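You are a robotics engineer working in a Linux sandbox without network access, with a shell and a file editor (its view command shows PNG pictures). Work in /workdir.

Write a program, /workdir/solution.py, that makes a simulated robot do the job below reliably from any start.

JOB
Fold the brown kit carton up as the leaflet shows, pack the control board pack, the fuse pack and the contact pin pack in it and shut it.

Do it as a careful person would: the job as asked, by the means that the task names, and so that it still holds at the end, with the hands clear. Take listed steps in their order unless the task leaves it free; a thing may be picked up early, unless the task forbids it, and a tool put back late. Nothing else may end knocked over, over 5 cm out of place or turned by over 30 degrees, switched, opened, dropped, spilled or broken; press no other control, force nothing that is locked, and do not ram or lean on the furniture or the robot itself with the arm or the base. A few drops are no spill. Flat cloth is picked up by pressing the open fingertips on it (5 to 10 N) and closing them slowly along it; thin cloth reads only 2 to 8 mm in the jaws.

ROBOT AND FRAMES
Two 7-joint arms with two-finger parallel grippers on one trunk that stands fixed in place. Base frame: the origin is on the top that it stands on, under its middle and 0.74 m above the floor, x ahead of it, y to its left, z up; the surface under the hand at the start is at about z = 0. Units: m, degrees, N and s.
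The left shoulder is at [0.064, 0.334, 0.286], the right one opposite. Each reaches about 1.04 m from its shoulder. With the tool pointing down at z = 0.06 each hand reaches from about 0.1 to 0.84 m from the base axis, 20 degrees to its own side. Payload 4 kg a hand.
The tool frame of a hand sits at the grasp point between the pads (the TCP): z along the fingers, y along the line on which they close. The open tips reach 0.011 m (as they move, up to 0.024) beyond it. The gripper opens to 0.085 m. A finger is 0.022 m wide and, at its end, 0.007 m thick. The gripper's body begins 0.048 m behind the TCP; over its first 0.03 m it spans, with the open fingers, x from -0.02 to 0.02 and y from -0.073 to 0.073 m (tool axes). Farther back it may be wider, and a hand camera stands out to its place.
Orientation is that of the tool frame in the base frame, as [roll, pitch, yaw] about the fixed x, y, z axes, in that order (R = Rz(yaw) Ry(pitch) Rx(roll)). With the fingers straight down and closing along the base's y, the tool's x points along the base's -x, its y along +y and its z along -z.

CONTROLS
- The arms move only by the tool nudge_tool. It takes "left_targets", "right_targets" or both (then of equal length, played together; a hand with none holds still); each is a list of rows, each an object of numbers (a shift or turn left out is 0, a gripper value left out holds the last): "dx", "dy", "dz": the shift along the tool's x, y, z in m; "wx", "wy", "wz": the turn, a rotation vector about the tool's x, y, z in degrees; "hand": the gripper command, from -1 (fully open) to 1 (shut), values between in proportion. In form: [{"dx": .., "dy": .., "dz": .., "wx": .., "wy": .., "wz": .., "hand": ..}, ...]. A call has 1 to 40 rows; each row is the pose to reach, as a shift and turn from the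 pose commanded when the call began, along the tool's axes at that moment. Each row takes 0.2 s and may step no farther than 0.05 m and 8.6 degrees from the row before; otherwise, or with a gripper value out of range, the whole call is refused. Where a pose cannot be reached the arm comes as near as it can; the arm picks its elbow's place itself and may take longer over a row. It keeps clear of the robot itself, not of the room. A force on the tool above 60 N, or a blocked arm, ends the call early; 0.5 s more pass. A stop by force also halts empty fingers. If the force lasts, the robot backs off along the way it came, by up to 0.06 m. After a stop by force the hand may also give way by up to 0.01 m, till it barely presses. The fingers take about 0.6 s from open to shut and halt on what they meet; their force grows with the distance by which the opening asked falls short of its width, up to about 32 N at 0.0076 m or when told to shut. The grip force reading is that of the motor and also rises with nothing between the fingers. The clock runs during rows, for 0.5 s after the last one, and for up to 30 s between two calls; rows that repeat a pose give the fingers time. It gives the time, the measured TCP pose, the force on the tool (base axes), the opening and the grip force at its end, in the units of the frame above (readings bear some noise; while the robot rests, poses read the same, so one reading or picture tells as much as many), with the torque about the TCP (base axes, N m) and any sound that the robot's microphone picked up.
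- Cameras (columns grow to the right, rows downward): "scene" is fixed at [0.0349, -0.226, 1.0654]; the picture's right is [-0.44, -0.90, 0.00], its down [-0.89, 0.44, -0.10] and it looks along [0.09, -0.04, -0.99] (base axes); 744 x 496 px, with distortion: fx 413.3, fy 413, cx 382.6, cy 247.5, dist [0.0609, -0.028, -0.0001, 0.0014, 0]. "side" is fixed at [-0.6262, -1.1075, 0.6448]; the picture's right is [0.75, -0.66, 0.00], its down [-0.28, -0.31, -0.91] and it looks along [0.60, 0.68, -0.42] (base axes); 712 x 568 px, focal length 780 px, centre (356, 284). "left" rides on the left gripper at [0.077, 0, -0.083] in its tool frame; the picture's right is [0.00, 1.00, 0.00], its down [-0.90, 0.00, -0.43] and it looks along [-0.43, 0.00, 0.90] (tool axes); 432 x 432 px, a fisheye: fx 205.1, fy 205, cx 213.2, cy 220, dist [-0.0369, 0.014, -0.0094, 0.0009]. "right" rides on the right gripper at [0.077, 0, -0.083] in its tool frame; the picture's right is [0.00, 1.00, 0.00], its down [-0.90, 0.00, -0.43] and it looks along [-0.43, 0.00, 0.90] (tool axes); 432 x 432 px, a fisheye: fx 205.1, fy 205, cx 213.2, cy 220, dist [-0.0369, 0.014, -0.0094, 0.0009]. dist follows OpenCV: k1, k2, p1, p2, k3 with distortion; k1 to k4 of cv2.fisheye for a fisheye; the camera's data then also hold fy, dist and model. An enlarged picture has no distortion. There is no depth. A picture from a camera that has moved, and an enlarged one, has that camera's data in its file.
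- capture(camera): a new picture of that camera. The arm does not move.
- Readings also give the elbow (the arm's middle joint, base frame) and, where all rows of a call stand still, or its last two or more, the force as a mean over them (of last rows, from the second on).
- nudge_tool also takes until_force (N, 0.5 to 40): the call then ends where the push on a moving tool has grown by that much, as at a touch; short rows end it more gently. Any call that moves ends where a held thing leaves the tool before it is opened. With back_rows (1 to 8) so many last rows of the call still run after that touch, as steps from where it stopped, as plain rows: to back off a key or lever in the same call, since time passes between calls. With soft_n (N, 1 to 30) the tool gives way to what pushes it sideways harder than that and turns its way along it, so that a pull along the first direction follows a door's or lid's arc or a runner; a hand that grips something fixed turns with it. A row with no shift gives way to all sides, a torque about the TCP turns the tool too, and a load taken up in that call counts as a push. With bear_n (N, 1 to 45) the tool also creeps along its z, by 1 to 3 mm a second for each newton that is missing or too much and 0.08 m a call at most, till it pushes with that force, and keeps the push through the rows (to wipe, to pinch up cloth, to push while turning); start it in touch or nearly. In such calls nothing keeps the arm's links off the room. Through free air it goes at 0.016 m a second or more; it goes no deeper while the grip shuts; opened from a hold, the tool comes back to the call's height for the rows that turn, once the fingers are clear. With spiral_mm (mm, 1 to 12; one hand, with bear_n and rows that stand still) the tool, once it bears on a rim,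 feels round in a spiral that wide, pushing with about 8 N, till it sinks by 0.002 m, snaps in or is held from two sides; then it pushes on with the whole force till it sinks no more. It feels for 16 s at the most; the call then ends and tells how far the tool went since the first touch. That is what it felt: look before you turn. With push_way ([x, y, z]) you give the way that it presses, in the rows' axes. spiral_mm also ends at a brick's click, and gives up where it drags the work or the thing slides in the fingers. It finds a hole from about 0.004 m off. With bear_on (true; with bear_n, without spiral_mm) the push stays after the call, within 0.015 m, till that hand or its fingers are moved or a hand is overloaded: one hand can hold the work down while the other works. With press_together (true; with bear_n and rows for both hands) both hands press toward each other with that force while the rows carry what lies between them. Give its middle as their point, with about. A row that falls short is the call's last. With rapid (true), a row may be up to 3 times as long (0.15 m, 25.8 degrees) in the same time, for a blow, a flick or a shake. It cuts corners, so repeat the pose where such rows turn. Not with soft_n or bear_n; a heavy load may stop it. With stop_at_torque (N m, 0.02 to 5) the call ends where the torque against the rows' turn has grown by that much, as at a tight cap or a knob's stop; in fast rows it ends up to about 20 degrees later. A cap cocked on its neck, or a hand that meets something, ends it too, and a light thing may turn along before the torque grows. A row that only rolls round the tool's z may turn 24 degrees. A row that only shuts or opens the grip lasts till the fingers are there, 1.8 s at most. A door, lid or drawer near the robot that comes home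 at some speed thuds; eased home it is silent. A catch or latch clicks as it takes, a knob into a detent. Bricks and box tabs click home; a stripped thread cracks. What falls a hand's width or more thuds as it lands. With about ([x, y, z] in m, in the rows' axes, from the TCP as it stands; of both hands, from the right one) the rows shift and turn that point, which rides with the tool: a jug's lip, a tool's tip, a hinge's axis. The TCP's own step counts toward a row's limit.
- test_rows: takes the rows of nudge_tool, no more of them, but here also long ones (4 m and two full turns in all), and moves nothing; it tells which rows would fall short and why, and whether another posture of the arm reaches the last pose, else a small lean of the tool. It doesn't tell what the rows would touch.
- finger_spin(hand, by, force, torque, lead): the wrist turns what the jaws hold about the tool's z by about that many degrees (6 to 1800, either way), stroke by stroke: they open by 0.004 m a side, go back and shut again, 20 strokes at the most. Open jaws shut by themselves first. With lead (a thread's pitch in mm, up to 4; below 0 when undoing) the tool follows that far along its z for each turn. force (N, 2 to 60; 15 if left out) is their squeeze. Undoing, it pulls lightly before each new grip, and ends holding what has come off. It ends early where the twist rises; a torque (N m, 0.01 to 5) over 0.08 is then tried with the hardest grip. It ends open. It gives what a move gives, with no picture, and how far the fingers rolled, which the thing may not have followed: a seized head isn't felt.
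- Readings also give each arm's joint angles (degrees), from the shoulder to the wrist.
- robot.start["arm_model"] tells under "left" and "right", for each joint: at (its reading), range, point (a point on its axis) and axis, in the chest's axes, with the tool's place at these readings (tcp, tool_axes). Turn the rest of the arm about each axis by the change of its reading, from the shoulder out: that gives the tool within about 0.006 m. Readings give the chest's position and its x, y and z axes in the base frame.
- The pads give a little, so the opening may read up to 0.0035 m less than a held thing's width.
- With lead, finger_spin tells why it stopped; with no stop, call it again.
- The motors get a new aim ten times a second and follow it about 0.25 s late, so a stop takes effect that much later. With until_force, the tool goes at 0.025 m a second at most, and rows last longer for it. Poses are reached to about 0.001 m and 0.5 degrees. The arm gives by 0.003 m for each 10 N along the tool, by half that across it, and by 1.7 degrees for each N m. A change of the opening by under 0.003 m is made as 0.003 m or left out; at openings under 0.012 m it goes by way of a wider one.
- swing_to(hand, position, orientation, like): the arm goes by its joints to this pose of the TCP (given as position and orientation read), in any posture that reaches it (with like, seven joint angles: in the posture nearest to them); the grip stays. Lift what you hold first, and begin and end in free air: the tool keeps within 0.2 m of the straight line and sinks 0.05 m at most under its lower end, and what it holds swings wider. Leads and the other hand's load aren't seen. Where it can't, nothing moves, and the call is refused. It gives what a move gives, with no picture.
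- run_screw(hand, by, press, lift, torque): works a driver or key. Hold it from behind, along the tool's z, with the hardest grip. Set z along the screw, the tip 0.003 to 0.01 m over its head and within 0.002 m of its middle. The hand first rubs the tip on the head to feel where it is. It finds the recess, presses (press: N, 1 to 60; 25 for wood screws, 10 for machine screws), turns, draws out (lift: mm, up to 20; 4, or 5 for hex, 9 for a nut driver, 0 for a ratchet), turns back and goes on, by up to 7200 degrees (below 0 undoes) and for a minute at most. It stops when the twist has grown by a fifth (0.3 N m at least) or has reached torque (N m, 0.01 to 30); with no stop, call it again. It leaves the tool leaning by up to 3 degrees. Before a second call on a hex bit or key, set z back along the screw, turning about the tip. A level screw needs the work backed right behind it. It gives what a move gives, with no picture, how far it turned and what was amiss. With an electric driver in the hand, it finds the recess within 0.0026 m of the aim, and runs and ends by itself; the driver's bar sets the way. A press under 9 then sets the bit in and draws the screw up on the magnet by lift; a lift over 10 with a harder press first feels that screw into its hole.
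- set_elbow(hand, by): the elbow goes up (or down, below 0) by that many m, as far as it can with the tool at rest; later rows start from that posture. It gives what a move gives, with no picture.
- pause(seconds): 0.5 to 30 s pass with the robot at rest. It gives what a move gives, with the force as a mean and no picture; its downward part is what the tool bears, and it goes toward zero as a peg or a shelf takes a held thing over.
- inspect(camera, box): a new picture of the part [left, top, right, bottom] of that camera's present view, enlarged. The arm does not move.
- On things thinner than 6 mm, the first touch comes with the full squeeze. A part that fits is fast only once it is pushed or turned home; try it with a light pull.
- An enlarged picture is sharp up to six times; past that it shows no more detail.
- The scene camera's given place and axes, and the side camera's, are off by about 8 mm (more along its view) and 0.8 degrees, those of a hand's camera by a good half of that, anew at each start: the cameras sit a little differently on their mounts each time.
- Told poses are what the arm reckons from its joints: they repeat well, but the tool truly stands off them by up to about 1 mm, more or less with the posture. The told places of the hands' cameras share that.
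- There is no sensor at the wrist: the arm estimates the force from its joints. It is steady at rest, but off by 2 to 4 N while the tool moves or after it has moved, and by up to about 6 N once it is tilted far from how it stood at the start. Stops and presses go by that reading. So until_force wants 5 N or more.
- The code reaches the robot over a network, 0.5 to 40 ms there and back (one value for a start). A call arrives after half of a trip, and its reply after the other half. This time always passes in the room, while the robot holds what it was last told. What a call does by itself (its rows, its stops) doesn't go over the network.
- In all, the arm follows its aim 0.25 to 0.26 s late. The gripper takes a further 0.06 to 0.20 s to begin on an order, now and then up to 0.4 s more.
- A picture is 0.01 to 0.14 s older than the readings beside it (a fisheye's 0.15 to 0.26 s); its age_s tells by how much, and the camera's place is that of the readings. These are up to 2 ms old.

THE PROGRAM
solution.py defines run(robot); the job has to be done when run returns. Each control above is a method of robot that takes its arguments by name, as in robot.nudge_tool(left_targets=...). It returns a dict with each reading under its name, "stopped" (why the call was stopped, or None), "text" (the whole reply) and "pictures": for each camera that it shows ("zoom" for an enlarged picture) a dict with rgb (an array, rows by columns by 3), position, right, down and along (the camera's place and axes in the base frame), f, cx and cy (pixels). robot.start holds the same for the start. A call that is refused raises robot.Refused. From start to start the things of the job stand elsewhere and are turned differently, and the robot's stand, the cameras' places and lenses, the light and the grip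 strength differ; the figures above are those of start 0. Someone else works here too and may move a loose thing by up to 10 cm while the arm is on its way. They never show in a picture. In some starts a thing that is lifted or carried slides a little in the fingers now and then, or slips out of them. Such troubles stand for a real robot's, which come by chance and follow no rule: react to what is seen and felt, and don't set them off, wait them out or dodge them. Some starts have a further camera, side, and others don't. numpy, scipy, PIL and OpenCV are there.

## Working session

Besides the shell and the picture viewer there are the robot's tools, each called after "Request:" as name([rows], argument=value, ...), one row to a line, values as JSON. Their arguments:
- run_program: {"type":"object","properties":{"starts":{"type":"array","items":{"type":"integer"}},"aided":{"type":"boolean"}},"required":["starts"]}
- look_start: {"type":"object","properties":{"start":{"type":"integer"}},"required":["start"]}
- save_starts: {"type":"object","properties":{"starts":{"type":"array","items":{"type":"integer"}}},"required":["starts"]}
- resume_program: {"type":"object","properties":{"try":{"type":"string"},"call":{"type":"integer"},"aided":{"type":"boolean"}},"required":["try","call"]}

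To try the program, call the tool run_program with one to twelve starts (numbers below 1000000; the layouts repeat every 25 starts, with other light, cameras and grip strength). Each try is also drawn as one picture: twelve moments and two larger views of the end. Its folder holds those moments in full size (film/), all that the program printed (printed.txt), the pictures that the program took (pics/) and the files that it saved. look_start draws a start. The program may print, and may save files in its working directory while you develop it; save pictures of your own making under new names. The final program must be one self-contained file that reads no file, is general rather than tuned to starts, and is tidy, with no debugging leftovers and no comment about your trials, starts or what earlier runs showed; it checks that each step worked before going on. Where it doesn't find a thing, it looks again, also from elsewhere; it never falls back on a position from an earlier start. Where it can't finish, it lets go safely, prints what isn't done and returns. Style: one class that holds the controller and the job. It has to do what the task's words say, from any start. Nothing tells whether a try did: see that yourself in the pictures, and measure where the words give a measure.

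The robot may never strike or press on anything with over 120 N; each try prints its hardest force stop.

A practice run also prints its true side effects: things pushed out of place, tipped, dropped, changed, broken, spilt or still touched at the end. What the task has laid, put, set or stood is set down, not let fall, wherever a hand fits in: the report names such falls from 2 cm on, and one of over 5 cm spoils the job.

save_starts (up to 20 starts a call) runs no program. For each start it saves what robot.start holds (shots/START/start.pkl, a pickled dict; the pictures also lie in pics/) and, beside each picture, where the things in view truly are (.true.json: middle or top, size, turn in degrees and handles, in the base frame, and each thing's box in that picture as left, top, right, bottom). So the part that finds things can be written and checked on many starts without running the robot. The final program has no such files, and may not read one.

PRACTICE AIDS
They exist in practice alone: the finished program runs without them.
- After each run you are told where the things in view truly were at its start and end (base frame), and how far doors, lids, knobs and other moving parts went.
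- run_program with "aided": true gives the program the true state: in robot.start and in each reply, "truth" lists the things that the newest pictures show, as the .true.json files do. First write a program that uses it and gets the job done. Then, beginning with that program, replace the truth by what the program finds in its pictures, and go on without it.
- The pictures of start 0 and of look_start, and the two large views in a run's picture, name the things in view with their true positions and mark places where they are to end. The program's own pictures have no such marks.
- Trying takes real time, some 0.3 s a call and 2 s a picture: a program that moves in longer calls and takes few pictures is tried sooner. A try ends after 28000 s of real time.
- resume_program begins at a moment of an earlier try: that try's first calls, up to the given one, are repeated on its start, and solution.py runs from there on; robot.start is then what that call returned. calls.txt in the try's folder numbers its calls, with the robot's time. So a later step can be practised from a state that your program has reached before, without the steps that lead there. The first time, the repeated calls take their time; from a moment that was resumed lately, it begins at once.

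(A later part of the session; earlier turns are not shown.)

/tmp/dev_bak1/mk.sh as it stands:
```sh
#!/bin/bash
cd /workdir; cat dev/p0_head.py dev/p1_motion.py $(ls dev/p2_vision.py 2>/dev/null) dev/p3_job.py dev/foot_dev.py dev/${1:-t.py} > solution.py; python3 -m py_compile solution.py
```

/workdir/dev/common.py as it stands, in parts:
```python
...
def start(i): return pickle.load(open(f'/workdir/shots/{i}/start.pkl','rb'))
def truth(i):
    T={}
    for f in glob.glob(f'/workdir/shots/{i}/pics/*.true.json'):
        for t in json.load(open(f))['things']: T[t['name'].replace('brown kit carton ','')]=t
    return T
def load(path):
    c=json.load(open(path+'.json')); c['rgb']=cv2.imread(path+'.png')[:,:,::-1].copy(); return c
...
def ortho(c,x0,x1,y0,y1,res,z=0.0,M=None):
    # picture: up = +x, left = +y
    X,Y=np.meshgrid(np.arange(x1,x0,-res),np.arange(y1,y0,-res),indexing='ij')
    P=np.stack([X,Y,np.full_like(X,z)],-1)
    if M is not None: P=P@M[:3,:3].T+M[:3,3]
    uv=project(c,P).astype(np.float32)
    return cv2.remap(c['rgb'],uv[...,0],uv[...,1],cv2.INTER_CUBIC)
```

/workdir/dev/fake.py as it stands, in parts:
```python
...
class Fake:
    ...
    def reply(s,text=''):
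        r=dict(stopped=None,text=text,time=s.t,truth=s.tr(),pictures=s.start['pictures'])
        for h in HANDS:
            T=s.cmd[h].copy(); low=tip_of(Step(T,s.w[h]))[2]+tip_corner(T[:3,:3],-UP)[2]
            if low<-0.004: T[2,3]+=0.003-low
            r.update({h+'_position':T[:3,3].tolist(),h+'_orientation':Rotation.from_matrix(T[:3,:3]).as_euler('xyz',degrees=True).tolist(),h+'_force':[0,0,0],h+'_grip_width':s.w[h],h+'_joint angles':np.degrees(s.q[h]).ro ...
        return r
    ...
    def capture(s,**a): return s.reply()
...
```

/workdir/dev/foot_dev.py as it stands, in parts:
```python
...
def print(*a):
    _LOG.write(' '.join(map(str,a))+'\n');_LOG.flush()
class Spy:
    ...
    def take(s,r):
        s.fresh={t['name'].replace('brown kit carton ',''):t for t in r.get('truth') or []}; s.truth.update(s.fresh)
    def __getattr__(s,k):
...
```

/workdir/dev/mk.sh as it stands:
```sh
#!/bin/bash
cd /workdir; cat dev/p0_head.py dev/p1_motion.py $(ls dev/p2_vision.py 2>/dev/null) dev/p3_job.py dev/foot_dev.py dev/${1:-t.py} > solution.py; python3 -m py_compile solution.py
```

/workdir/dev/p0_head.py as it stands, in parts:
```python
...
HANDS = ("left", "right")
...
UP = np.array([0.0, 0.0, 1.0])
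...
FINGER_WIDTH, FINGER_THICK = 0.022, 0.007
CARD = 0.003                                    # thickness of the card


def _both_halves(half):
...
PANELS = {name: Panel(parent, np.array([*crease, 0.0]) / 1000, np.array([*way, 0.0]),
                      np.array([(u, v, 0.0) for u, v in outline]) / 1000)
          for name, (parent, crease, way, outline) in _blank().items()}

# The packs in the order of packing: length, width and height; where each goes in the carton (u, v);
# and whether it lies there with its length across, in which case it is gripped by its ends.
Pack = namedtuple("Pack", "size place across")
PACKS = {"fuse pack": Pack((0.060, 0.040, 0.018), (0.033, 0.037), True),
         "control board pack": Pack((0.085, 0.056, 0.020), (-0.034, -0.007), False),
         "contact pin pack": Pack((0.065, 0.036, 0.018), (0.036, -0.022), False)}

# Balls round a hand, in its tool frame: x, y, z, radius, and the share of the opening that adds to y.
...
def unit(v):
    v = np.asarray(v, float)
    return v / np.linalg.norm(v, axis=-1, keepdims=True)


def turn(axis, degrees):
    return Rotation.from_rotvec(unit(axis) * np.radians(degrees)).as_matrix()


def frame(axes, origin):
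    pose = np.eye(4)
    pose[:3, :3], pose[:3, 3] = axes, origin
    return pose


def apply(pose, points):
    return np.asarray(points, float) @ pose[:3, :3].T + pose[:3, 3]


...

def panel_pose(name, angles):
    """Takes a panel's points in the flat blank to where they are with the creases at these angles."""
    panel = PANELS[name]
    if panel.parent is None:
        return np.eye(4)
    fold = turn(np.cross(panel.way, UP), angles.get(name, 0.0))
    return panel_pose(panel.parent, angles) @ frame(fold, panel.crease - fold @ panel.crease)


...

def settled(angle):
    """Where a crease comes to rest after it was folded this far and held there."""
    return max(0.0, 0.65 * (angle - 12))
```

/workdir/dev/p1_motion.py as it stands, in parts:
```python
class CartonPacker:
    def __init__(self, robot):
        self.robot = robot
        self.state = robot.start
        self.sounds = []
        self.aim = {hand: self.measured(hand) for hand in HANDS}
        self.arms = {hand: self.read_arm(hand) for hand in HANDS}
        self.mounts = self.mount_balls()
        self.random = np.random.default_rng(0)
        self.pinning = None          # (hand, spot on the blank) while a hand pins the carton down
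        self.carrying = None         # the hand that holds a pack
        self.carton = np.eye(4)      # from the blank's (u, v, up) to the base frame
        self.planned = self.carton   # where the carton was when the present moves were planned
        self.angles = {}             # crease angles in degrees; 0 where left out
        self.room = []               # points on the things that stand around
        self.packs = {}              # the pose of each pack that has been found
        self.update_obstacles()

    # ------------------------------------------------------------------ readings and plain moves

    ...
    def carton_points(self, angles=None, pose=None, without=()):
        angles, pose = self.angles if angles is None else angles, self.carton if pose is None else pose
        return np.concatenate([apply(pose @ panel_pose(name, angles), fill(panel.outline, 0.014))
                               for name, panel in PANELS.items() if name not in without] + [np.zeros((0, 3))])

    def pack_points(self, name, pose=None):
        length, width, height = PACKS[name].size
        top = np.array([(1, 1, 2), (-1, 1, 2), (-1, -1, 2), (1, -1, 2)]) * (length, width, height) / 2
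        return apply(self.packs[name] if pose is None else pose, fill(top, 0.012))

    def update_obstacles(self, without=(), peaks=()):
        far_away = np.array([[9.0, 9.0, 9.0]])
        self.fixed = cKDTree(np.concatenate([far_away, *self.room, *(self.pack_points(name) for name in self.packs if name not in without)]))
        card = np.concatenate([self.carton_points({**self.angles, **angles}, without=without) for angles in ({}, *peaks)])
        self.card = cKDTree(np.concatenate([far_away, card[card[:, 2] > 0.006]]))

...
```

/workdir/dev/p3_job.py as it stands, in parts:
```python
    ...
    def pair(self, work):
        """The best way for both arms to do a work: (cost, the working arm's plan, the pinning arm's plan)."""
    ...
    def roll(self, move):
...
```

View /workdir/dev/s1.png

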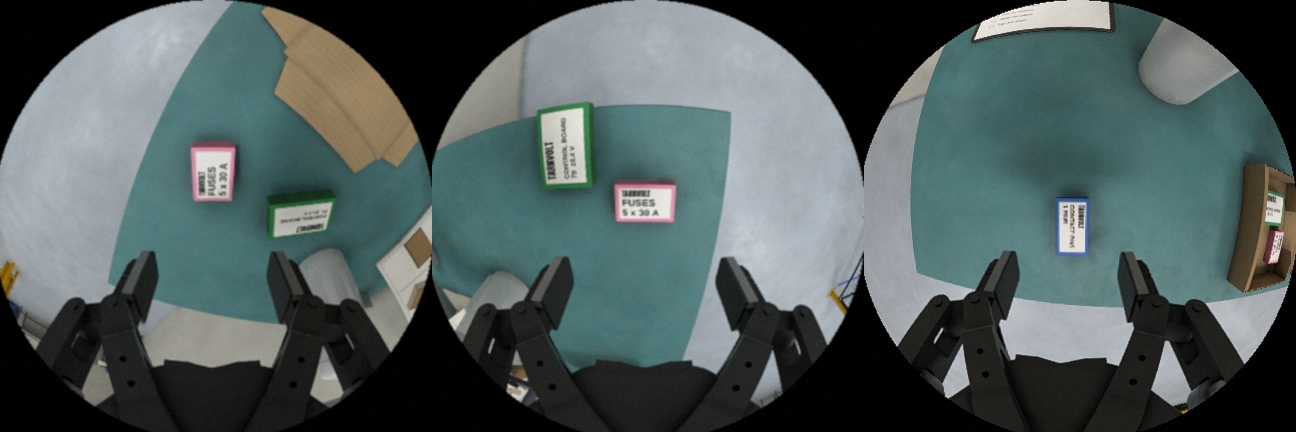

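```bash
cd /workdir/dev; python3 - <<'E'
s=open('p0_head.py').read()
s=s.replace('''Pack = namedtuple("Pack", "size place across")
PACKS = {"fuse pack": Pack((0.060, 0.040, 0.018), (0.033, 0.037), True),
         "control board pack": Pack((0.085, 0.056, 0.020), (-0.034, -0.007), False),
         "contact pin pack": Pack((0.065, 0.036, 0.018), (0.036, -0.022), False)}
''','''Pack = namedtuple("Pack", "kind size place across")
PACKS = {"fuse pack": Pack(PINK, (0.060, 0.040, 0.018), (0.033, 0.037), True),
         "control board pack": Pack(GREEN, (0.085, 0.056, 0.020), (-0.034, -0.007), False),
         "contact pin pack": Pack(BLUE, (0.065, 0.036, 0.018), (0.036, -0.022), False)}
LEAFLET = np.array([(0, -0.21, 0), (0, 0.21, 0), (0.135, 0.21, 0.265), (0.135, -0.21, 0.265)])   # its leaning face

CELL = 0.005                                    # the map of the table
MAP = np.stack(np.meshgrid(np.arange(-0.4, 0.7, CELL), np.arange(-0.9, 0.9, CELL), 0.0, indexing="ij"), -1)[:, :, 0]
''')
s=s.replace('''# The packs in the order of packing: length, width and height;''','''# The packs in the order of packing: colour; length, width and height;''')
s=s.replace('''CARD = 0.003                                    # thickness of the card
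''','''CARD = 0.003                                    # thickness of the card
KINDS = UNKNOWN, TABLE, BROWN, WHITE, PINK, GREEN, BLUE = range(7)   # what a pixel shows
''')
s=s.replace('''LID = (''','''# A picture: the camera's name, pose and lens; how much each pixel leans from brown to the table's colour; its kind.
View = namedtuple("View", "camera pose lens tint kinds")
LID = (''')
s=s.replace('''    return Rotation.from_rotvec(unit(axis) * np.radians(degrees)).as_matrix()
''','''    x, y, z = axis
    cross = np.array([[0, -z, y], [z, 0, -x], [-y, x, 0]]) / np.sqrt(x * x + y * y + z * z)
    return np.eye(3) + np.sin(np.radians(degrees)) * cross + (1 - np.cos(np.radians(degrees))) * cross @ cross
''')
a=s.index("def panel_pose"); b=s.index("def settled")
s=s[:a]+'''def on_table(x, y, yaw):
    return frame(turn(UP, yaw), (x, y, 0))


def shifted(pose, x, y, yaw):
    """A pose turned about its own origin and shifted, both in the plane of the table."""
    return frame(turn(UP, yaw) @ pose[:3, :3], pose[:3, 3] + (x, y, 0))


def turn_between(a, b):
    spin = b[:3, :3] @ a[:3, :3].T
    return np.degrees(np.arctan2(spin[1, 0], spin[0, 0]))


def panel_pose(name, angles):
    """Takes a panel's points in the flat blank to where they are with the creases at these angles."""
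    panel = PANELS[name]
    if panel.parent is None:
        return np.eye(4)
    fold = turn((panel.way[1], -panel.way[0], 0), angles.get(name, 0.0))
    return panel_pose(panel.parent, angles) @ frame(fold, panel.crease - fold @ panel.crease)


def rectangle(length, width, height):
    return np.array([(1, 1, 2), (-1, 1, 2), (-1, -1, 2), (1, -1, 2)]) * (length, width, height) / 2


def border(outline, pitch):
    """Points about `pitch` apart round an outline."""
    return np.concatenate([np.linspace(a, b, int(np.linalg.norm(b - a) / pitch) + 1, endpoint=False)
                           for a, b in zip(outline, np.roll(outline, -1, axis=0))])


def fill(outline, pitch):
    """Points about `pitch` apart over a flat convex outline."""
    middle = np.mean(outline, axis=0)
    rings = int(np.linalg.norm(outline - middle, axis=1).max() / pitch) + 1
    return np.concatenate([middle[None]] + [border(middle + k * (outline - middle), pitch) for k in np.arange(1, rings + 1) / rings])


def cells(points):
    """The map's cells under these points."""
    index = np.round((np.asarray(points)[..., :2] - MAP[0, 0, :2]) / CELL).astype(int)
    return tuple(np.moveaxis(np.clip(index, 0, np.array(MAP.shape[:2]) - 1), -1, 0))


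def distance_in(area):
    """For each cell of the map, how far it lies inside the area."""
    return CELL * cv2.distanceTransform(area.astype(np.uint8), cv2.DIST_L2, 5)


def sample(picture, pixels):
    pixels = np.clip(pixels, -9, 9999).astype(np.float32)
    if picture.dtype == np.float32:
        return cv2.remap(picture, pixels, None, cv2.INTER_LINEAR)
    column, row = np.moveaxis(np.round(pixels).astype(int), -1, 0)
    inside = (row >= 0) & (row < picture.shape[0]) & (column >= 0) & (column < picture.shape[1])
    return picture[row * inside, column * inside] * inside


OUTLINES = {name: border(panel.outline, 0.007) for name, panel in PANELS.items()}
SURFACES = {name: fill(panel.outline, 0.014) for name, panel in PANELS.items()}
'''
open('p0_head.py','w').write(s+'\n\n')
s=open('p1_motion.py').read()
s=s.replace("apply(pose @ panel_pose(name, angles), fill(panel.outline, 0.014))\n                               for name, panel in PANELS.items() if name not in without]","apply(pose @ panel_pose(name, angles), SURFACES[name])\n                               for name in PANELS if name not in without]")
s=s.replace('''        length, width, height = PACKS[name].size
        top = np.array([(1, 1, 2), (-1, 1, 2), (-1, -1, 2), (1, -1, 2)]) * (length, width, height) / 2
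        return apply(self.packs[name] if pose is None else pose, fill(top, 0.012))''','''        return apply(self.packs[name] if pose is None else pose, fill(rectangle(*PACKS[name].size), 0.012))''')
s=s.replace('''        self.update_obstacles()

    # ------------------------------------------------------------------ readings''','''        self.casts = {}              # each camera's colour cast
        self.camera_errors = {camera: np.zeros(6) for camera in ("scene", *HANDS)}
        self.bare = np.zeros(MAP.shape[:2], bool)    # where the table was seen with nothing on it
        self.update_obstacles()

    # ------------------------------------------------------------------ readings''')
open('p1_motion.py','w').write(s)
E
cat > p2_vision.py <<'E'
    # ------------------------------------------------------------------ pictures

    def view_of(self, camera, picture):
        """Sorts a picture's pixels by colour, once the camera's cast, which the table shows, is taken out."""
        red, green, blue = cv2.split(cv2.GaussianBlur(picture["rgb"].astype(np.float32), (0, 0), 0.6) + 4)
        reddish, bluish = np.log(red / green), np.log(blue / green)
        table = (reddish < -0.17) & (np.abs(bluish) < 0.2) & (green > 45)
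        if table.sum() > 3000:
            self.casts[camera] = (np.median(reddish[table]) + 0.38, np.median(bluish[table]) - 0.02, np.median(green[table]))
        to_red, to_blue, light = self.casts.get(camera, (0.0, 0.0, 115.0))
        reddish, bluish = (reddish - to_red).astype(np.float32), bluish - to_blue
        kinds = np.select(
            [green < 0.22 * light, (reddish > 0.14) & (bluish > -0.06), (reddish < -0.25) & (bluish < -0.17),
             (reddish < -0.12) & (bluish > 0.19), reddish < -0.2, (reddish > 0.06) & (bluish < -0.19),
             (np.abs(reddish) < 0.12) & (np.abs(bluish) < 0.16) & (green > 1.1 * light)],
            [UNKNOWN, PINK, GREEN, BLUE, TABLE, BROWN, WHITE], UNKNOWN).astype(np.uint8)
        pose = frame(np.column_stack([picture[axis] for axis in ("right", "down", "along")]), picture["position"])
        lens = {key: picture[key] for key in ("f", "fy", "cx", "cy", "dist", "model") if key in picture}
        return View(camera, pose, lens, -reddish * green / (green + 20), kinds)

    def look(self, *cameras):
        return [self.view_of(camera, self.robot.capture(camera=camera)["pictures"][camera]) for camera in cameras]

    def pixels(self, view, points, error=None):
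        """Where points show in a view, given how far its camera sits off its told pose."""
        error = self.camera_errors[view.camera] if error is None else error
        axes = view.pose[:3, :3] @ Rotation.from_rotvec(error[3:]).as_matrix()
        local = (points - apply(view.pose, error[:3])) @ axes
        lens, k = view.lens, view.lens.get("dist", (0,) * 5)
        if lens.get("model") == "fisheye":
            radius = np.hypot(local[..., :1], local[..., 1:2]) + 1e-9
            angle = np.arctan2(radius, local[..., 2:])
            flat = local[..., :2] / radius * angle * np.polyval([*k[::-1], 1], np.minimum(angle, 1.15) ** 2)
        else:
            flat = local[..., :2] / np.maximum(local[..., 2:], 0.01)
            square = np.minimum((flat ** 2).sum(-1, keepdims=True), 1.5)
            skew = np.array([k[3], k[2]])
            flat = flat * (np.polyval([k[4], k[1], k[0], 1], square) + 2 * (flat @ skew)[..., None]) + square * skew
        return flat * (lens["f"], lens.get("fy", lens["f"])) + (lens["cx"], lens["cy"])

    def kinds_at(self, view, points):
        return sample(view.kinds, self.pixels(view, points))

    def search(self, views, probes, seeds, yaws, pitch):
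        """Places a thing on the table. A probe is some of its points and what each kind of pixel counts there.

        Starts at the seeds, `pitch` apart, with all the yaws. Gives the best pose and its score per point and view.
        """
        points = np.concatenate([probe for probe, _ in probes])
        gains = np.array([[gain.get(kind, 0) for kind in KINDS] for probe, gain in probes for _ in probe], np.float32)
        tries = np.array([(x, y, yaw) for (x, y) in seeds[:, :2] for yaw in yaws])
        steps = np.array(list(product((0, -1, 1), repeat=3))) * (pitch, pitch, yaws[1] - yaws[0])
        for finer in range(6):
            stride = 1 + int(len(tries) * len(points) // 600000)
            some, angles = np.arange(0, len(points), stride), np.radians(tries[:, 2:])
            x, y, z = points[some].T
            placed = np.stack(np.broadcast_arrays(tries[:, :1] + np.cos(angles) * x - np.sin(angles) * y,
                                                  tries[:, 1:2] + np.sin(angles) * x + np.cos(angles) * y, z), -1)
            scores = np.mean([gains[some, self.kinds_at(view, placed)].mean(1) for view in views], axis=0)
            best = tries[np.argsort(-scores)[:6 if finer else 20]]
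            tries = (best[:, None] + steps / 2 ** (finer + 1)).reshape(-1, 3)
        return on_table(*best[0]), scores.max()

    def seeds(self, views, kind, height, pitch, least=0.02):
        """Places on the table, `pitch` apart, round which at least this share of a view is of the kind."""
        stride = int(round(pitch / CELL))
        seen = np.max([self.kinds_at(view, MAP + height * UP) == kind for view in views], axis=0)
        share = cv2.blur(seen.astype(np.float32), (4 * stride + 1,) * 2)
        return MAP[::stride, ::stride][share[::stride, ::stride] > least]

    # ------------------------------------------------------------------ finding things

    def find_carton(self, views, yaws):
        """Looks for the carton, as it is folded now, all over the table. Tells whether it is in view."""
        points = self.carton_points(pose=frame(self.carton[:3, :3], CARD / 2 * UP))
        seeds = self.seeds(views, BROWN, 0.02, 0.02, 0.15)
        if not len(seeds):
            return False
        pose, score = self.search(views, [(points[::3], {BROWN: 1, TABLE: -1.5})], seeds, yaws, 0.02)
        if score > 0.15:
            self.carton = pose @ frame(self.carton[:3, :3], CARD / 2 * UP)
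        return score > 0.15

    def find_pack(self, name, views):
        """Looks for a white label in a border of the pack's colour. Tells whether it is in view."""
        kind, (length, width, height) = PACKS[name][:2]
        ground = {TABLE: -1, BROWN: -1}
        probes = [(border(rectangle(length - 0.004, width - 0.004, height), 0.003), {kind: 1.5, **ground}),
                  (border(rectangle(0.74 * length, 0.72 * width, height), 0.003), {WHITE: 1, kind: 0.3, **ground}),
                  (border(rectangle(length + 0.005, width + 0.005, height), 0.004), {TABLE: 0.5, BROWN: 0.5, WHITE: -0.5})]
        best = (None, 0.45)
        for view in views:
            seeds = self.seeds([view], kind, height, 0.01, 0.04)
            if len(seeds):
                found = self.search([view], probes, seeds, np.arange(0, 180, 20), 0.01)
                best = max(best, found, key=lambda pair: pair[1])
        if best[0] is not None:
            self.packs[name] = best[0]
        return best[0] is not None

    def find_leaflet(self, views):
        """Points on the leaflet, which is white with brown drawings and stands on the table."""
        middle = LEAFLET.mean(0) * (1, 1, 0)
        face, foot = LEAFLET - middle, np.linspace((-0.015, -0.22, 0), (-0.015, 0.22, 0), 16) - middle
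        probes = [(fill(face, 0.05), {WHITE: 0.6, BROWN: 2, TABLE: -2}), (border(face * 0.98, 0.04), {WHITE: 1, BROWN: -1, TABLE: -2}),
                  (np.concatenate([foot, *(np.linspace(*face[side] * (1, 1.07, 1), 8) for side in ([0, 3], [1, 2]))]),
                   {TABLE: 2, WHITE: -1, BROWN: 1})]
        seeds = self.seeds(views, BROWN, 0.13, 0.03, 0.01)
        seeds = seeds[cKDTree(self.carton_points()).query(seeds)[0] > 0.06]
        if not len(seeds):
            return np.zeros((0, 3))
        pose, score = self.search(views, probes, seeds, np.arange(0, 360, 10), 0.03)
        self.leaflet = (pose, score)
        return apply(pose, fill(face, 0.015)) if score > 0.3 else np.zeros((0, 3))

    def map_table(self, views):
        """Marks where the table is bare. The rest of it is taken to bear something low, unless the carton or a pack lies there."""
        for view in views:
            near = np.linalg.norm(MAP[..., :2] - view.pose[:2, 3], axis=-1) < 2.2 * view.pose[2, 3]
            self.bare |= (distance_in(distance_in(near & (self.kinds_at(view, MAP) == TABLE)) < 0.012) < 0.012)
        top = np.zeros(MAP.shape[:2], np.uint8)
        corners = cv2.boxPoints(cv2.minAreaRect(np.argwhere(self.bare)[:, ::-1].astype(np.float32)))
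        self.inland = distance_in(cv2.fillConvexPoly(top, np.round(corners).astype(np.int32), 1))
        away = np.ones(MAP.shape[:2], bool)
        away[cells(np.concatenate([self.carton_points(), *(self.pack_points(name) for name in self.packs)]))] = False
        self.bare |= (distance_in(away) < 0.025) & (self.inland > 0)
        taken = distance_in(distance_in(~self.bare & (self.inland > 0.01)) < 0.012) < 0.012
        self.open = distance_in(~taken)
        self.clutter = MAP[::2, ::2][(taken & (MAP[..., 0] > 0.14))[::2, ::2]] + 0.02 * UP

    # ------------------------------------------------------------------ following the carton

    def cover(self, view, pose, angles):
        """The pixels that the carton covers in a view; and there the outlines of each panel's two faces."""
        faces = np.array([-UP, UP])[:, None] * CARD / 2
        points = np.concatenate([apply(pose @ panel_pose(name, angles), outline + faces) for name, outline in OUTLINES.items()], axis=1)
        outlines = np.split(self.pixels(view, points), np.cumsum([len(outline) for outline in OUTLINES.values()])[:-1], axis=1)
        covered = np.zeros(view.kinds.shape, np.uint8)
        for face in (face for both in outlines for face in both):
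            cv2.fillPoly(covered, [np.round(16 * np.clip(face, -2000, 2000)).astype(np.int32)], 1, shift=4)
        return covered, outlines

    def edges(self, view, pose, angles, reach):
        """Pairs points of the carton's silhouette with the nearest change from card to table within `reach` m.

        For each: its panel's number, its place in the blank, the way outward in the picture and the pixel of the change.
        """
        covered, outlines = self.cover(view, pose, angles)
        runs = np.concatenate([np.roll(both[0], -1, axis=0) - np.roll(both[0], 1, axis=0) for both in outlines])
        straight = np.concatenate([np.linalg.norm(np.diff(unit(np.diff([np.roll(outline, k, axis=0) for k in (-1, 0, 1)], axis=0)), axis=0)[0],
                                                  axis=1) < 0.05 for outline in OUTLINES.values()])
        usable = np.tile(straight & (np.linalg.norm(runs, axis=1) > 1.5), 2)
        normal = unit(np.concatenate([runs, -runs])[usable, ::-1] * (1, -1))
        panel = np.tile(np.repeat(np.arange(len(outlines)), [both.shape[1] for both in outlines]), 2)[usable]
        place = np.tile(np.concatenate(list(OUTLINES.values())), (2, 1))[usable]
        lower, upper = np.tile(np.concatenate(outlines, axis=1), (1, 2, 1))[:, usable]
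        face = np.sign(((upper - lower) * normal).sum(1))[:, None]
        pixel, place = np.where(face > 0, upper, lower), place + face * CARD / 2 * UP
        outer = ~sample(covered, pixel[:, None] + np.array([1.6, 3, 5])[:, None] * normal[:, None]).any(1)
        if not outer.any():
            return panel[:0], place[:0], normal[:0], pixel[:0]
        panel, place, normal, pixel = panel[outer], place[outer], normal[outer], pixel[outer]
        along = np.arange(-36, 36.1, 0.5)
        lines = pixel[:, None] + along[:, None] * normal[:, None]
        tint, kinds = sample(view.tint, lines), sample(view.kinds, lines)
        rise = np.roll(tint, -2, axis=1) - np.roll(tint, 2, axis=1)
        before, after = np.roll(rise, 1, axis=1), np.roll(rise, -1, axis=1)
        scale = view.lens["f"] / np.linalg.norm(apply(pose, place * (1, 0.5, 1)) - view.pose[:3, 3], axis=1)
        good = ((rise > 0.12) & (rise >= before) & (rise > after) & (np.abs(along) < np.clip(reach * scale, 2, 29)[:, None])
                & (np.roll(kinds, -5, axis=1) == TABLE) & (np.roll(kinds, -8, axis=1) == TABLE)
                & np.any([np.roll(kinds, k, axis=1) == BROWN for k in (4, 7, 10)], axis=0))
        nearest = (np.arange(len(good)), np.where(good, np.abs(along), np.inf).argmin(1))
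        fine = (before - after)[nearest] / np.minimum((before + after - 2 * rise)[nearest], -1e-6) / 4
        found = good.any(1)
        return panel[found], place[found], normal[found], (lines[nearest] + fine[:, None] * normal)[found]

    def fit(self, views, reaches, doubts, calibrate=False):
        """Adjusts the carton's pose and angles, and if asked the cameras' errors, to the edges in these views.

        `doubts` tells by how many degrees an angle may be off. Gives how many edge points agree.
        """
        cameras = list(self.camera_errors) if calibrate else []
        spread = np.r_[0.02, 0.02, 6, [doubts.get(name, 2.5 if abs(self.angles.get(name, 0)) > 5 else 0.5) for name in PANELS],
                       [0.005, 0.005, 0.007, 0.011, 0.011, 0.011] * len(cameras)]

        def unpack(values):
            values = values * spread
            angles = {name: self.angles.get(name, 0) + change for name, change in zip(PANELS, values[3:])}
            errors = {camera: self.camera_errors[camera] + change for camera, change in zip(cameras, values[3 + len(PANELS):].reshape(-1, 6))}
            return shifted(self.carton, *values[:3]), angles, errors

        def misses(values):
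            pose, angles, errors = unpack(values)
            poses = np.array([pose @ panel_pose(name, angles) for name in PANELS])
            return np.concatenate([((self.pixels(view, np.einsum("nij,nj->ni", poses[panel, :3, :3], place) + poses[panel, :3, 3],
                                                 errors.get(view.camera)) - pixel) * normal).sum(1)
                                   for view, (panel, place, normal, pixel) in zip(views, pairs)])

        values, told = np.zeros(len(spread)), dict(self.camera_errors)
        for reach in reaches:
            pose, angles, errors = unpack(values)
            self.camera_errors = {**told, **errors}
            pairs = [self.edges(view, pose, angles, reach) for view in views]
            self.camera_errors = told
            miss = misses(values)
            effect = np.column_stack([(misses(values + 0.01 * step) - miss) / 0.01 for step in np.eye(len(values))])
            change = np.zeros(len(values))
            for _ in range(8):
                weight = 0.25 / (1 + ((miss + effect @ change) / max(0.7, 200 * reach)) ** 2)
                change = -np.linalg.solve(effect.T @ (weight[:, None] * effect) + np.eye(len(values)), effect.T @ (weight * miss) + values)
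            values = values + change
        self.last_miss = misses(values)
        agreeing = int((np.abs(self.last_miss) < 1.5).sum())
        self.carton, self.angles, errors = unpack(values)
        self.camera_errors = {**told, **errors}
        return agreeing

E
cat > v1.py <<'E'
import sys,time; sys.path.insert(0,'/workdir/dev')
from fake import *
np.set_printoptions(precision=3,suppress=True,linewidth=200)
tiles=[]
for i in eval(sys.argv[1]):
    d=CartonPacker(Fake(i)); T=truth(i); t=time.time()
    V=[d.view_of('scene',d.robot.start['pictures']['scene'])]
    ok=d.find_carton(V,np.arange(0,360,10)); t1=time.time()
    n=d.fit(V,(0.015,0.008,0.004),{}); t2=time.time(); c=T['brown kit carton']
    out='%3d %s n%d rms%.2f d'%(i,ok,n,np.median(np.abs(d.last_miss)))+str(np.round((d.carton[:2,3]-c['centre'][:2])*1e3))+' %.1f'%((turn_between(np.eye(4),d.carton)-c['yaw']+180)%360-180)
    for p in PACKS:
        if d.find_pack(p,V): out+=' |%s %.0f'%(np.round((d.packs[p][:2,3]-T[p]['centre'][:2])*1e3),(turn_between(np.eye(4),d.packs[p])-T[p]['yaw']+90)%180-90)
        else: out+=' | NONE '+p
    t3=time.time(); d.leaflet=None; L=d.find_leaflet(V); t4=time.time()
    if d.leaflet: out+=' L %s %.0f s%.2f'%(d.leaflet[0][:2,3],turn_between(np.eye(4),d.leaflet[0]),d.leaflet[1])
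    if 'leaflet' in T:
        l=T['leaflet']; out+=' T %s %.0f'%(apply(on_table(*l['centre'][:2],l['yaw']),(0,-.0965+.0675,0))[:2],l['yaw']+90)
    d.map_table(V)
    print(out,'%.1f %.1f %.1f %.1f'%(t1-t,t2-t1,t3-t2,t4-t3))
    im=np.full(MAP.shape,200,np.uint8); im[d.inland>0]=(90,150,150); im[(d.open==0)]=(60,60,60)
    for P,col in [(L,(255,255,255)),(d.carton_points(),(200,150,60))]+[(d.pack_points(p),(255,0,200)) for p in d.packs]:
        for r,cc in zip(*cells(P)): cv2.circle(im,(int(cc),int(r)),1,col,-1)
    for x,y,r in((0,0,.048),(.064,.334,.05),(.064,-.334,.05)): rr,cc=cells([x,y]); cv2.circle(im,(int(cc),int(rr)),int(r/CELL),(255,0,0),1)
    rr,cc=cells([.2,0]); cv2.line(im,(0,int(rr)),(400,int(rr)),(0,0,255),1)
    im=im[::-1,::-1][10:,30:-30].copy(); cv2.putText(im,str(i),(4,18),0,.6,(0,0,0),2); tiles.append(im)
while len(tiles)%5: tiles.append(tiles[0]*0)
cv2.imwrite('/workdir/dev/s1.png',np.vstack([np.hstack(tiles[k:k+5]) for k in range(0,len(tiles),5)])[:,:,::-1])
E
./mk.sh; export OMP_NUM_THREADS=1 OPENBLAS_NUM_THREADS=1; python3 v1.py 'range(25)'
```

```text
  0 True n44 rms0.52 d[ -46. -107.] 176.8 |[-8. 13.] 2 |[-8. 14.] -1 |[-4. 12.] 0 L [-0.107 -0.088] -116 s0.73 T [ 0.361 -0.318] -19 0.3 0.1 0.2 0.1
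  1 True n167 rms0.17 d[-3. -6.] 0.2 |[-2. -8.] -1 | NONE control board pack |[-6. -2.] 0 L [-0.198  0.134] -170 s0.75 0.2 0.1 0.2 0.1
  2 True n156 rms0.14 d[17.  8.] 0.4 |[17.  9.] -1 |[18. 10.] -0 |[17.  7.] -0 L [ 0.337 -0.186] -96 s0.41 T [ 0.402 -0.334] -4 0.2 0.1 0.2 0.1
  3 True n43 rms0.72 d[ 39. 115.] 179.1 |[ 10. -12.] -2 |[  9. -12.] 0 |[13. -9.] 0 L [-0.182  0.277] 170 s0.89 0.2 0.1 0.2 0.1
  4 True n173 rms0.54 d[  6. -14.] 0.0 |[  6. -13.] -0 |[  4. -14.] 0 |[  8. -16.] 2 L [0.453 0.181] -5 s0.90 T [0.439 0.195] -4 0.2 0.0 0.2 0.1
  5 True n181 rms0.47 d[ 5. -2.] -0.8 |[ 9. -1.] -1 |[ 9. -2.] -2 |[ 2. -2.] -2 L [-0.143  0.053] -176 s0.73 0.2 0.1 0.2 0.1
  6 True n57 rms0.53 d[ -44. -126.] 176.0 |[-17.   8.] -0 |[-20.  12.] -2 |[-14. -10.] -1 L [ 0.414 -0.226] -0 s0.74 T [ 0.436 -0.23 ] 0 0.2 0.1 0.2 0.1
  7 True n118 rms0.28 d[7. 2.] -0.1 |[7. 3.] -0 |[8. 1.] -2 |[8. 3.] -0 L [-0.207 -0.006] -26 s0.72 0.2 0.1 0.2 0.1
  8 True n74 rms0.36 d[  1. -17.] 0.4 |[  6. -19.] 1 |[ 10. -16.] 0 |[ 2. -7.] 2 L [ 0.369 -0.176] 13 s0.92 T [ 0.358 -0.172] 13 0.2 0.1 0.2 0.1
  9 True n155 rms0.27 d[ 5. 14.] 0.2 |[ 6. 15.] -4 |[ 7. 13.] 0 |[ 4. 16.] 1 L [-0.153 -0.059] -177 s0.84 0.3 0.1 0.2 0.1
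 10 True n135 rms0.42 d[  7. -13.] 0.5 |[ 14. -14.] 1 |[ 14. -11.] -0 |[  4. -15.] -0 L [ 0.318 -0.136] -2 s0.90 T [ 0.301 -0.129] -3 0.2 0.0 0.2 0.1
 11 True n94 rms0.28 d[7. 7.] -0.2 |[4. 9.] 0 |[3. 9.] -1 |[ 8. 12.] 0 L [ 0.369 -0.251] -2 s0.93 T [ 0.353 -0.255] -2 0.2 0.0 0.1 0.1
 12 True n120 rms0.63 d[7. 9.] 0.4 |[4. 9.] -1 |[5. 8.] 1 |[12.  4.] -1 L [-0.095  0.278] 9 s0.79 0.2 0.0 0.1 0.1
 13 True n114 rms0.71 d[ -7. -29.] -1.4 |[-11. -31.] -3 |[-11. -32.] -0 |[ -3. -27.] 0 L [ 0.517 -0.178] 123 s0.63 T [ 0.451 -0.318] 3 0.2 0.0 0.2 0.1
 14 True n74 rms0.73 d[ 15. 110.] -176.4 |[-17. -19.] 1 | NONE control board pack |[-13. -10.] -1 L [-0.162  0.229] 6 s0.68 0.2 0.0 0.1 0.1
 15 True n7 rms0.94 d[25. 11.] -43.0 |[-1. -1.] 3 |[-1. -2.] -0 |[-4. -1.] 1 L [-0.182  0.173] -176 s0.78 0.2 0.0 0.1 0.1
 16 True n173 rms0.30 d[-4. 12.] 0.6 |[-9. 10.] 1 |[-9.  9.] 1 |[ 1. 11.] 0 L [-0.057 -0.253] -1 s0.75 0.2 0.0 0.1 0.1
 17 True n43 rms0.50 d[ 25. 125.] 177.3 |[-12.   2.] -4 |[-11.   3.] 1 |[-3.  2.] 1 L [-0.152 -0.149] 91 s0.76 0.2 0.0 0.2 0.1
 18 True n146 rms0.57 d[7. 2.] -0.5 |[ 9. -2.] -0 | NONE control board pack |[6. 8.] -0 L [-0.18   0.343] 9 s0.76 0.2 0.0 0.1 0.1
 19 True n85 rms0.51 d[  6. -15.] -2.7 |[ -3. -18.] 1 |[ -7. -14.] -1 |[ 9. -5.] -1 L [ 0.266 -0.232] 165 s0.80 T [ 0.367 -0.196] -12 0.2 0.0 0.2 0.1
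 20 True n84 rms0.26 d[17.  3.] 0.6 |[23.  1.] -2 |[23.  3.] 2 |[17. 11.] -1 L [ 0.352 -0.139] 6 s1.01 T [ 0.32  -0.147] 7 0.2 0.1 0.2 0.1
 21 True n135 rms0.41 d[  2. -10.] 0.4 |[ -2. -11.] 0 |[ -3. -14.] -0 |[  4. -14.] -0 L [-0.205 -0.287] 168 s0.99 0.2 0.1 0.2 0.1
 22 True n131 rms0.18 d[-3. -5.] 0.6 |[ 0. -2.] -1 |[-3. -2.] -0 | NONE contact pin pack L [-0.136 -0.129] -103 s0.73 T [ 0.368 -0.158] 15 0.2 0.1 0.2 0.1
 23 True n86 rms0.31 d[-16.   7.] 0.8 |[-14.   9.] -0 |[-16.   7.] 1 |[-10.   1.] -0 L [-0.18  0.14] 171 s0.75 0.2 0.1 0.2 0.1
 24 True n139 rms0.32 d[-5. 10.] 1.1 |[-10.  10.] 2 |[-9.  7.] 0 |[-0.  9.] 0 L [-0.011 -0.272] 2 s0.72 0.2 0.1 0.2 0.1
```

View /workdir/dev/s1.png

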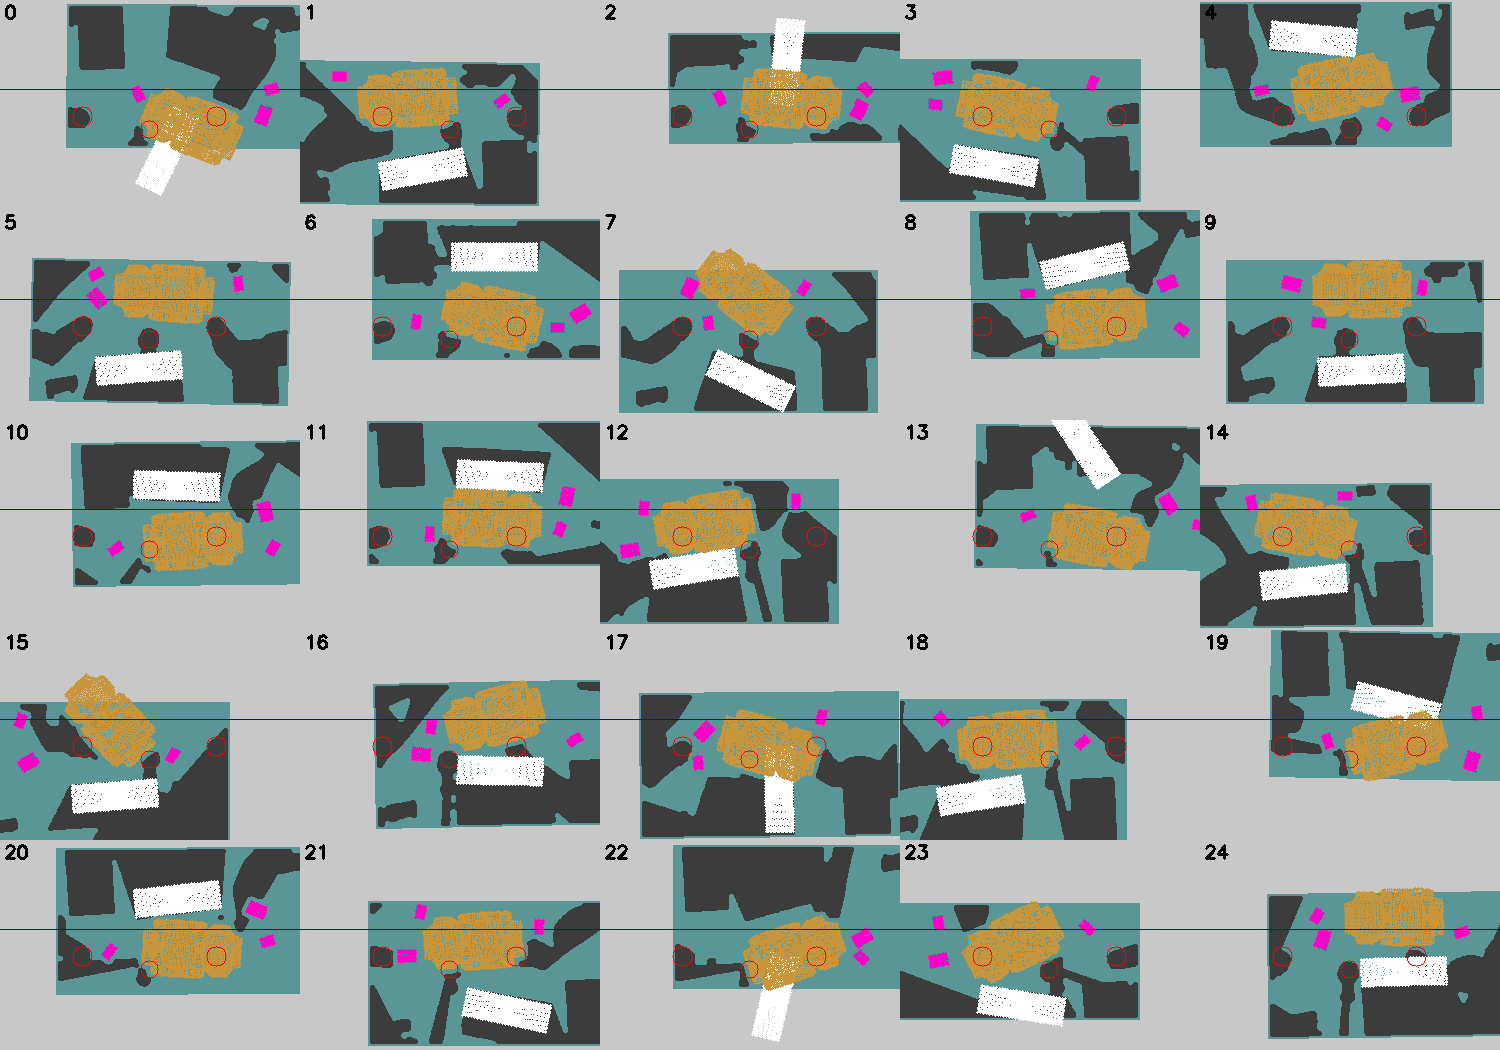

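```bash
cd /workdir/dev; python3 - <<'E'
from common import *
D='../runs/062_start5/pics/'
F=sorted(glob.glob(D+'*_scene.png')); print([f[-13:-10] for f in F])
ims=[]
for f in F[8:20]:
    im=ortho(load(f[:-4]),-.02,.42,-.34,.3,0.0017)[:,:,::-1].copy(); cv2.putText(im,f[-13:-10],(4,18),0,.6,(0,0,255),2); ims.append(im)
cv2.imwrite('s1.png',np.vstack([np.hstack(ims[k:k+4]) for k in (0,4,8)]))
E
grep -n capture ../runs/062_start5/calls.txt | cut -d: -f2 | cut -d' ' -f1 | tr '\n' ' '
```

```text
['000', '001', '041', '050', '064', '083', '117', '134', '140', '146', '152', '168', '174', '190', '196', '214', '224', '226', '270', '272']
1 4 16 32 39 49 59 87 97 102 108 113 122 127 137 142 153 162 164 205 207 
```

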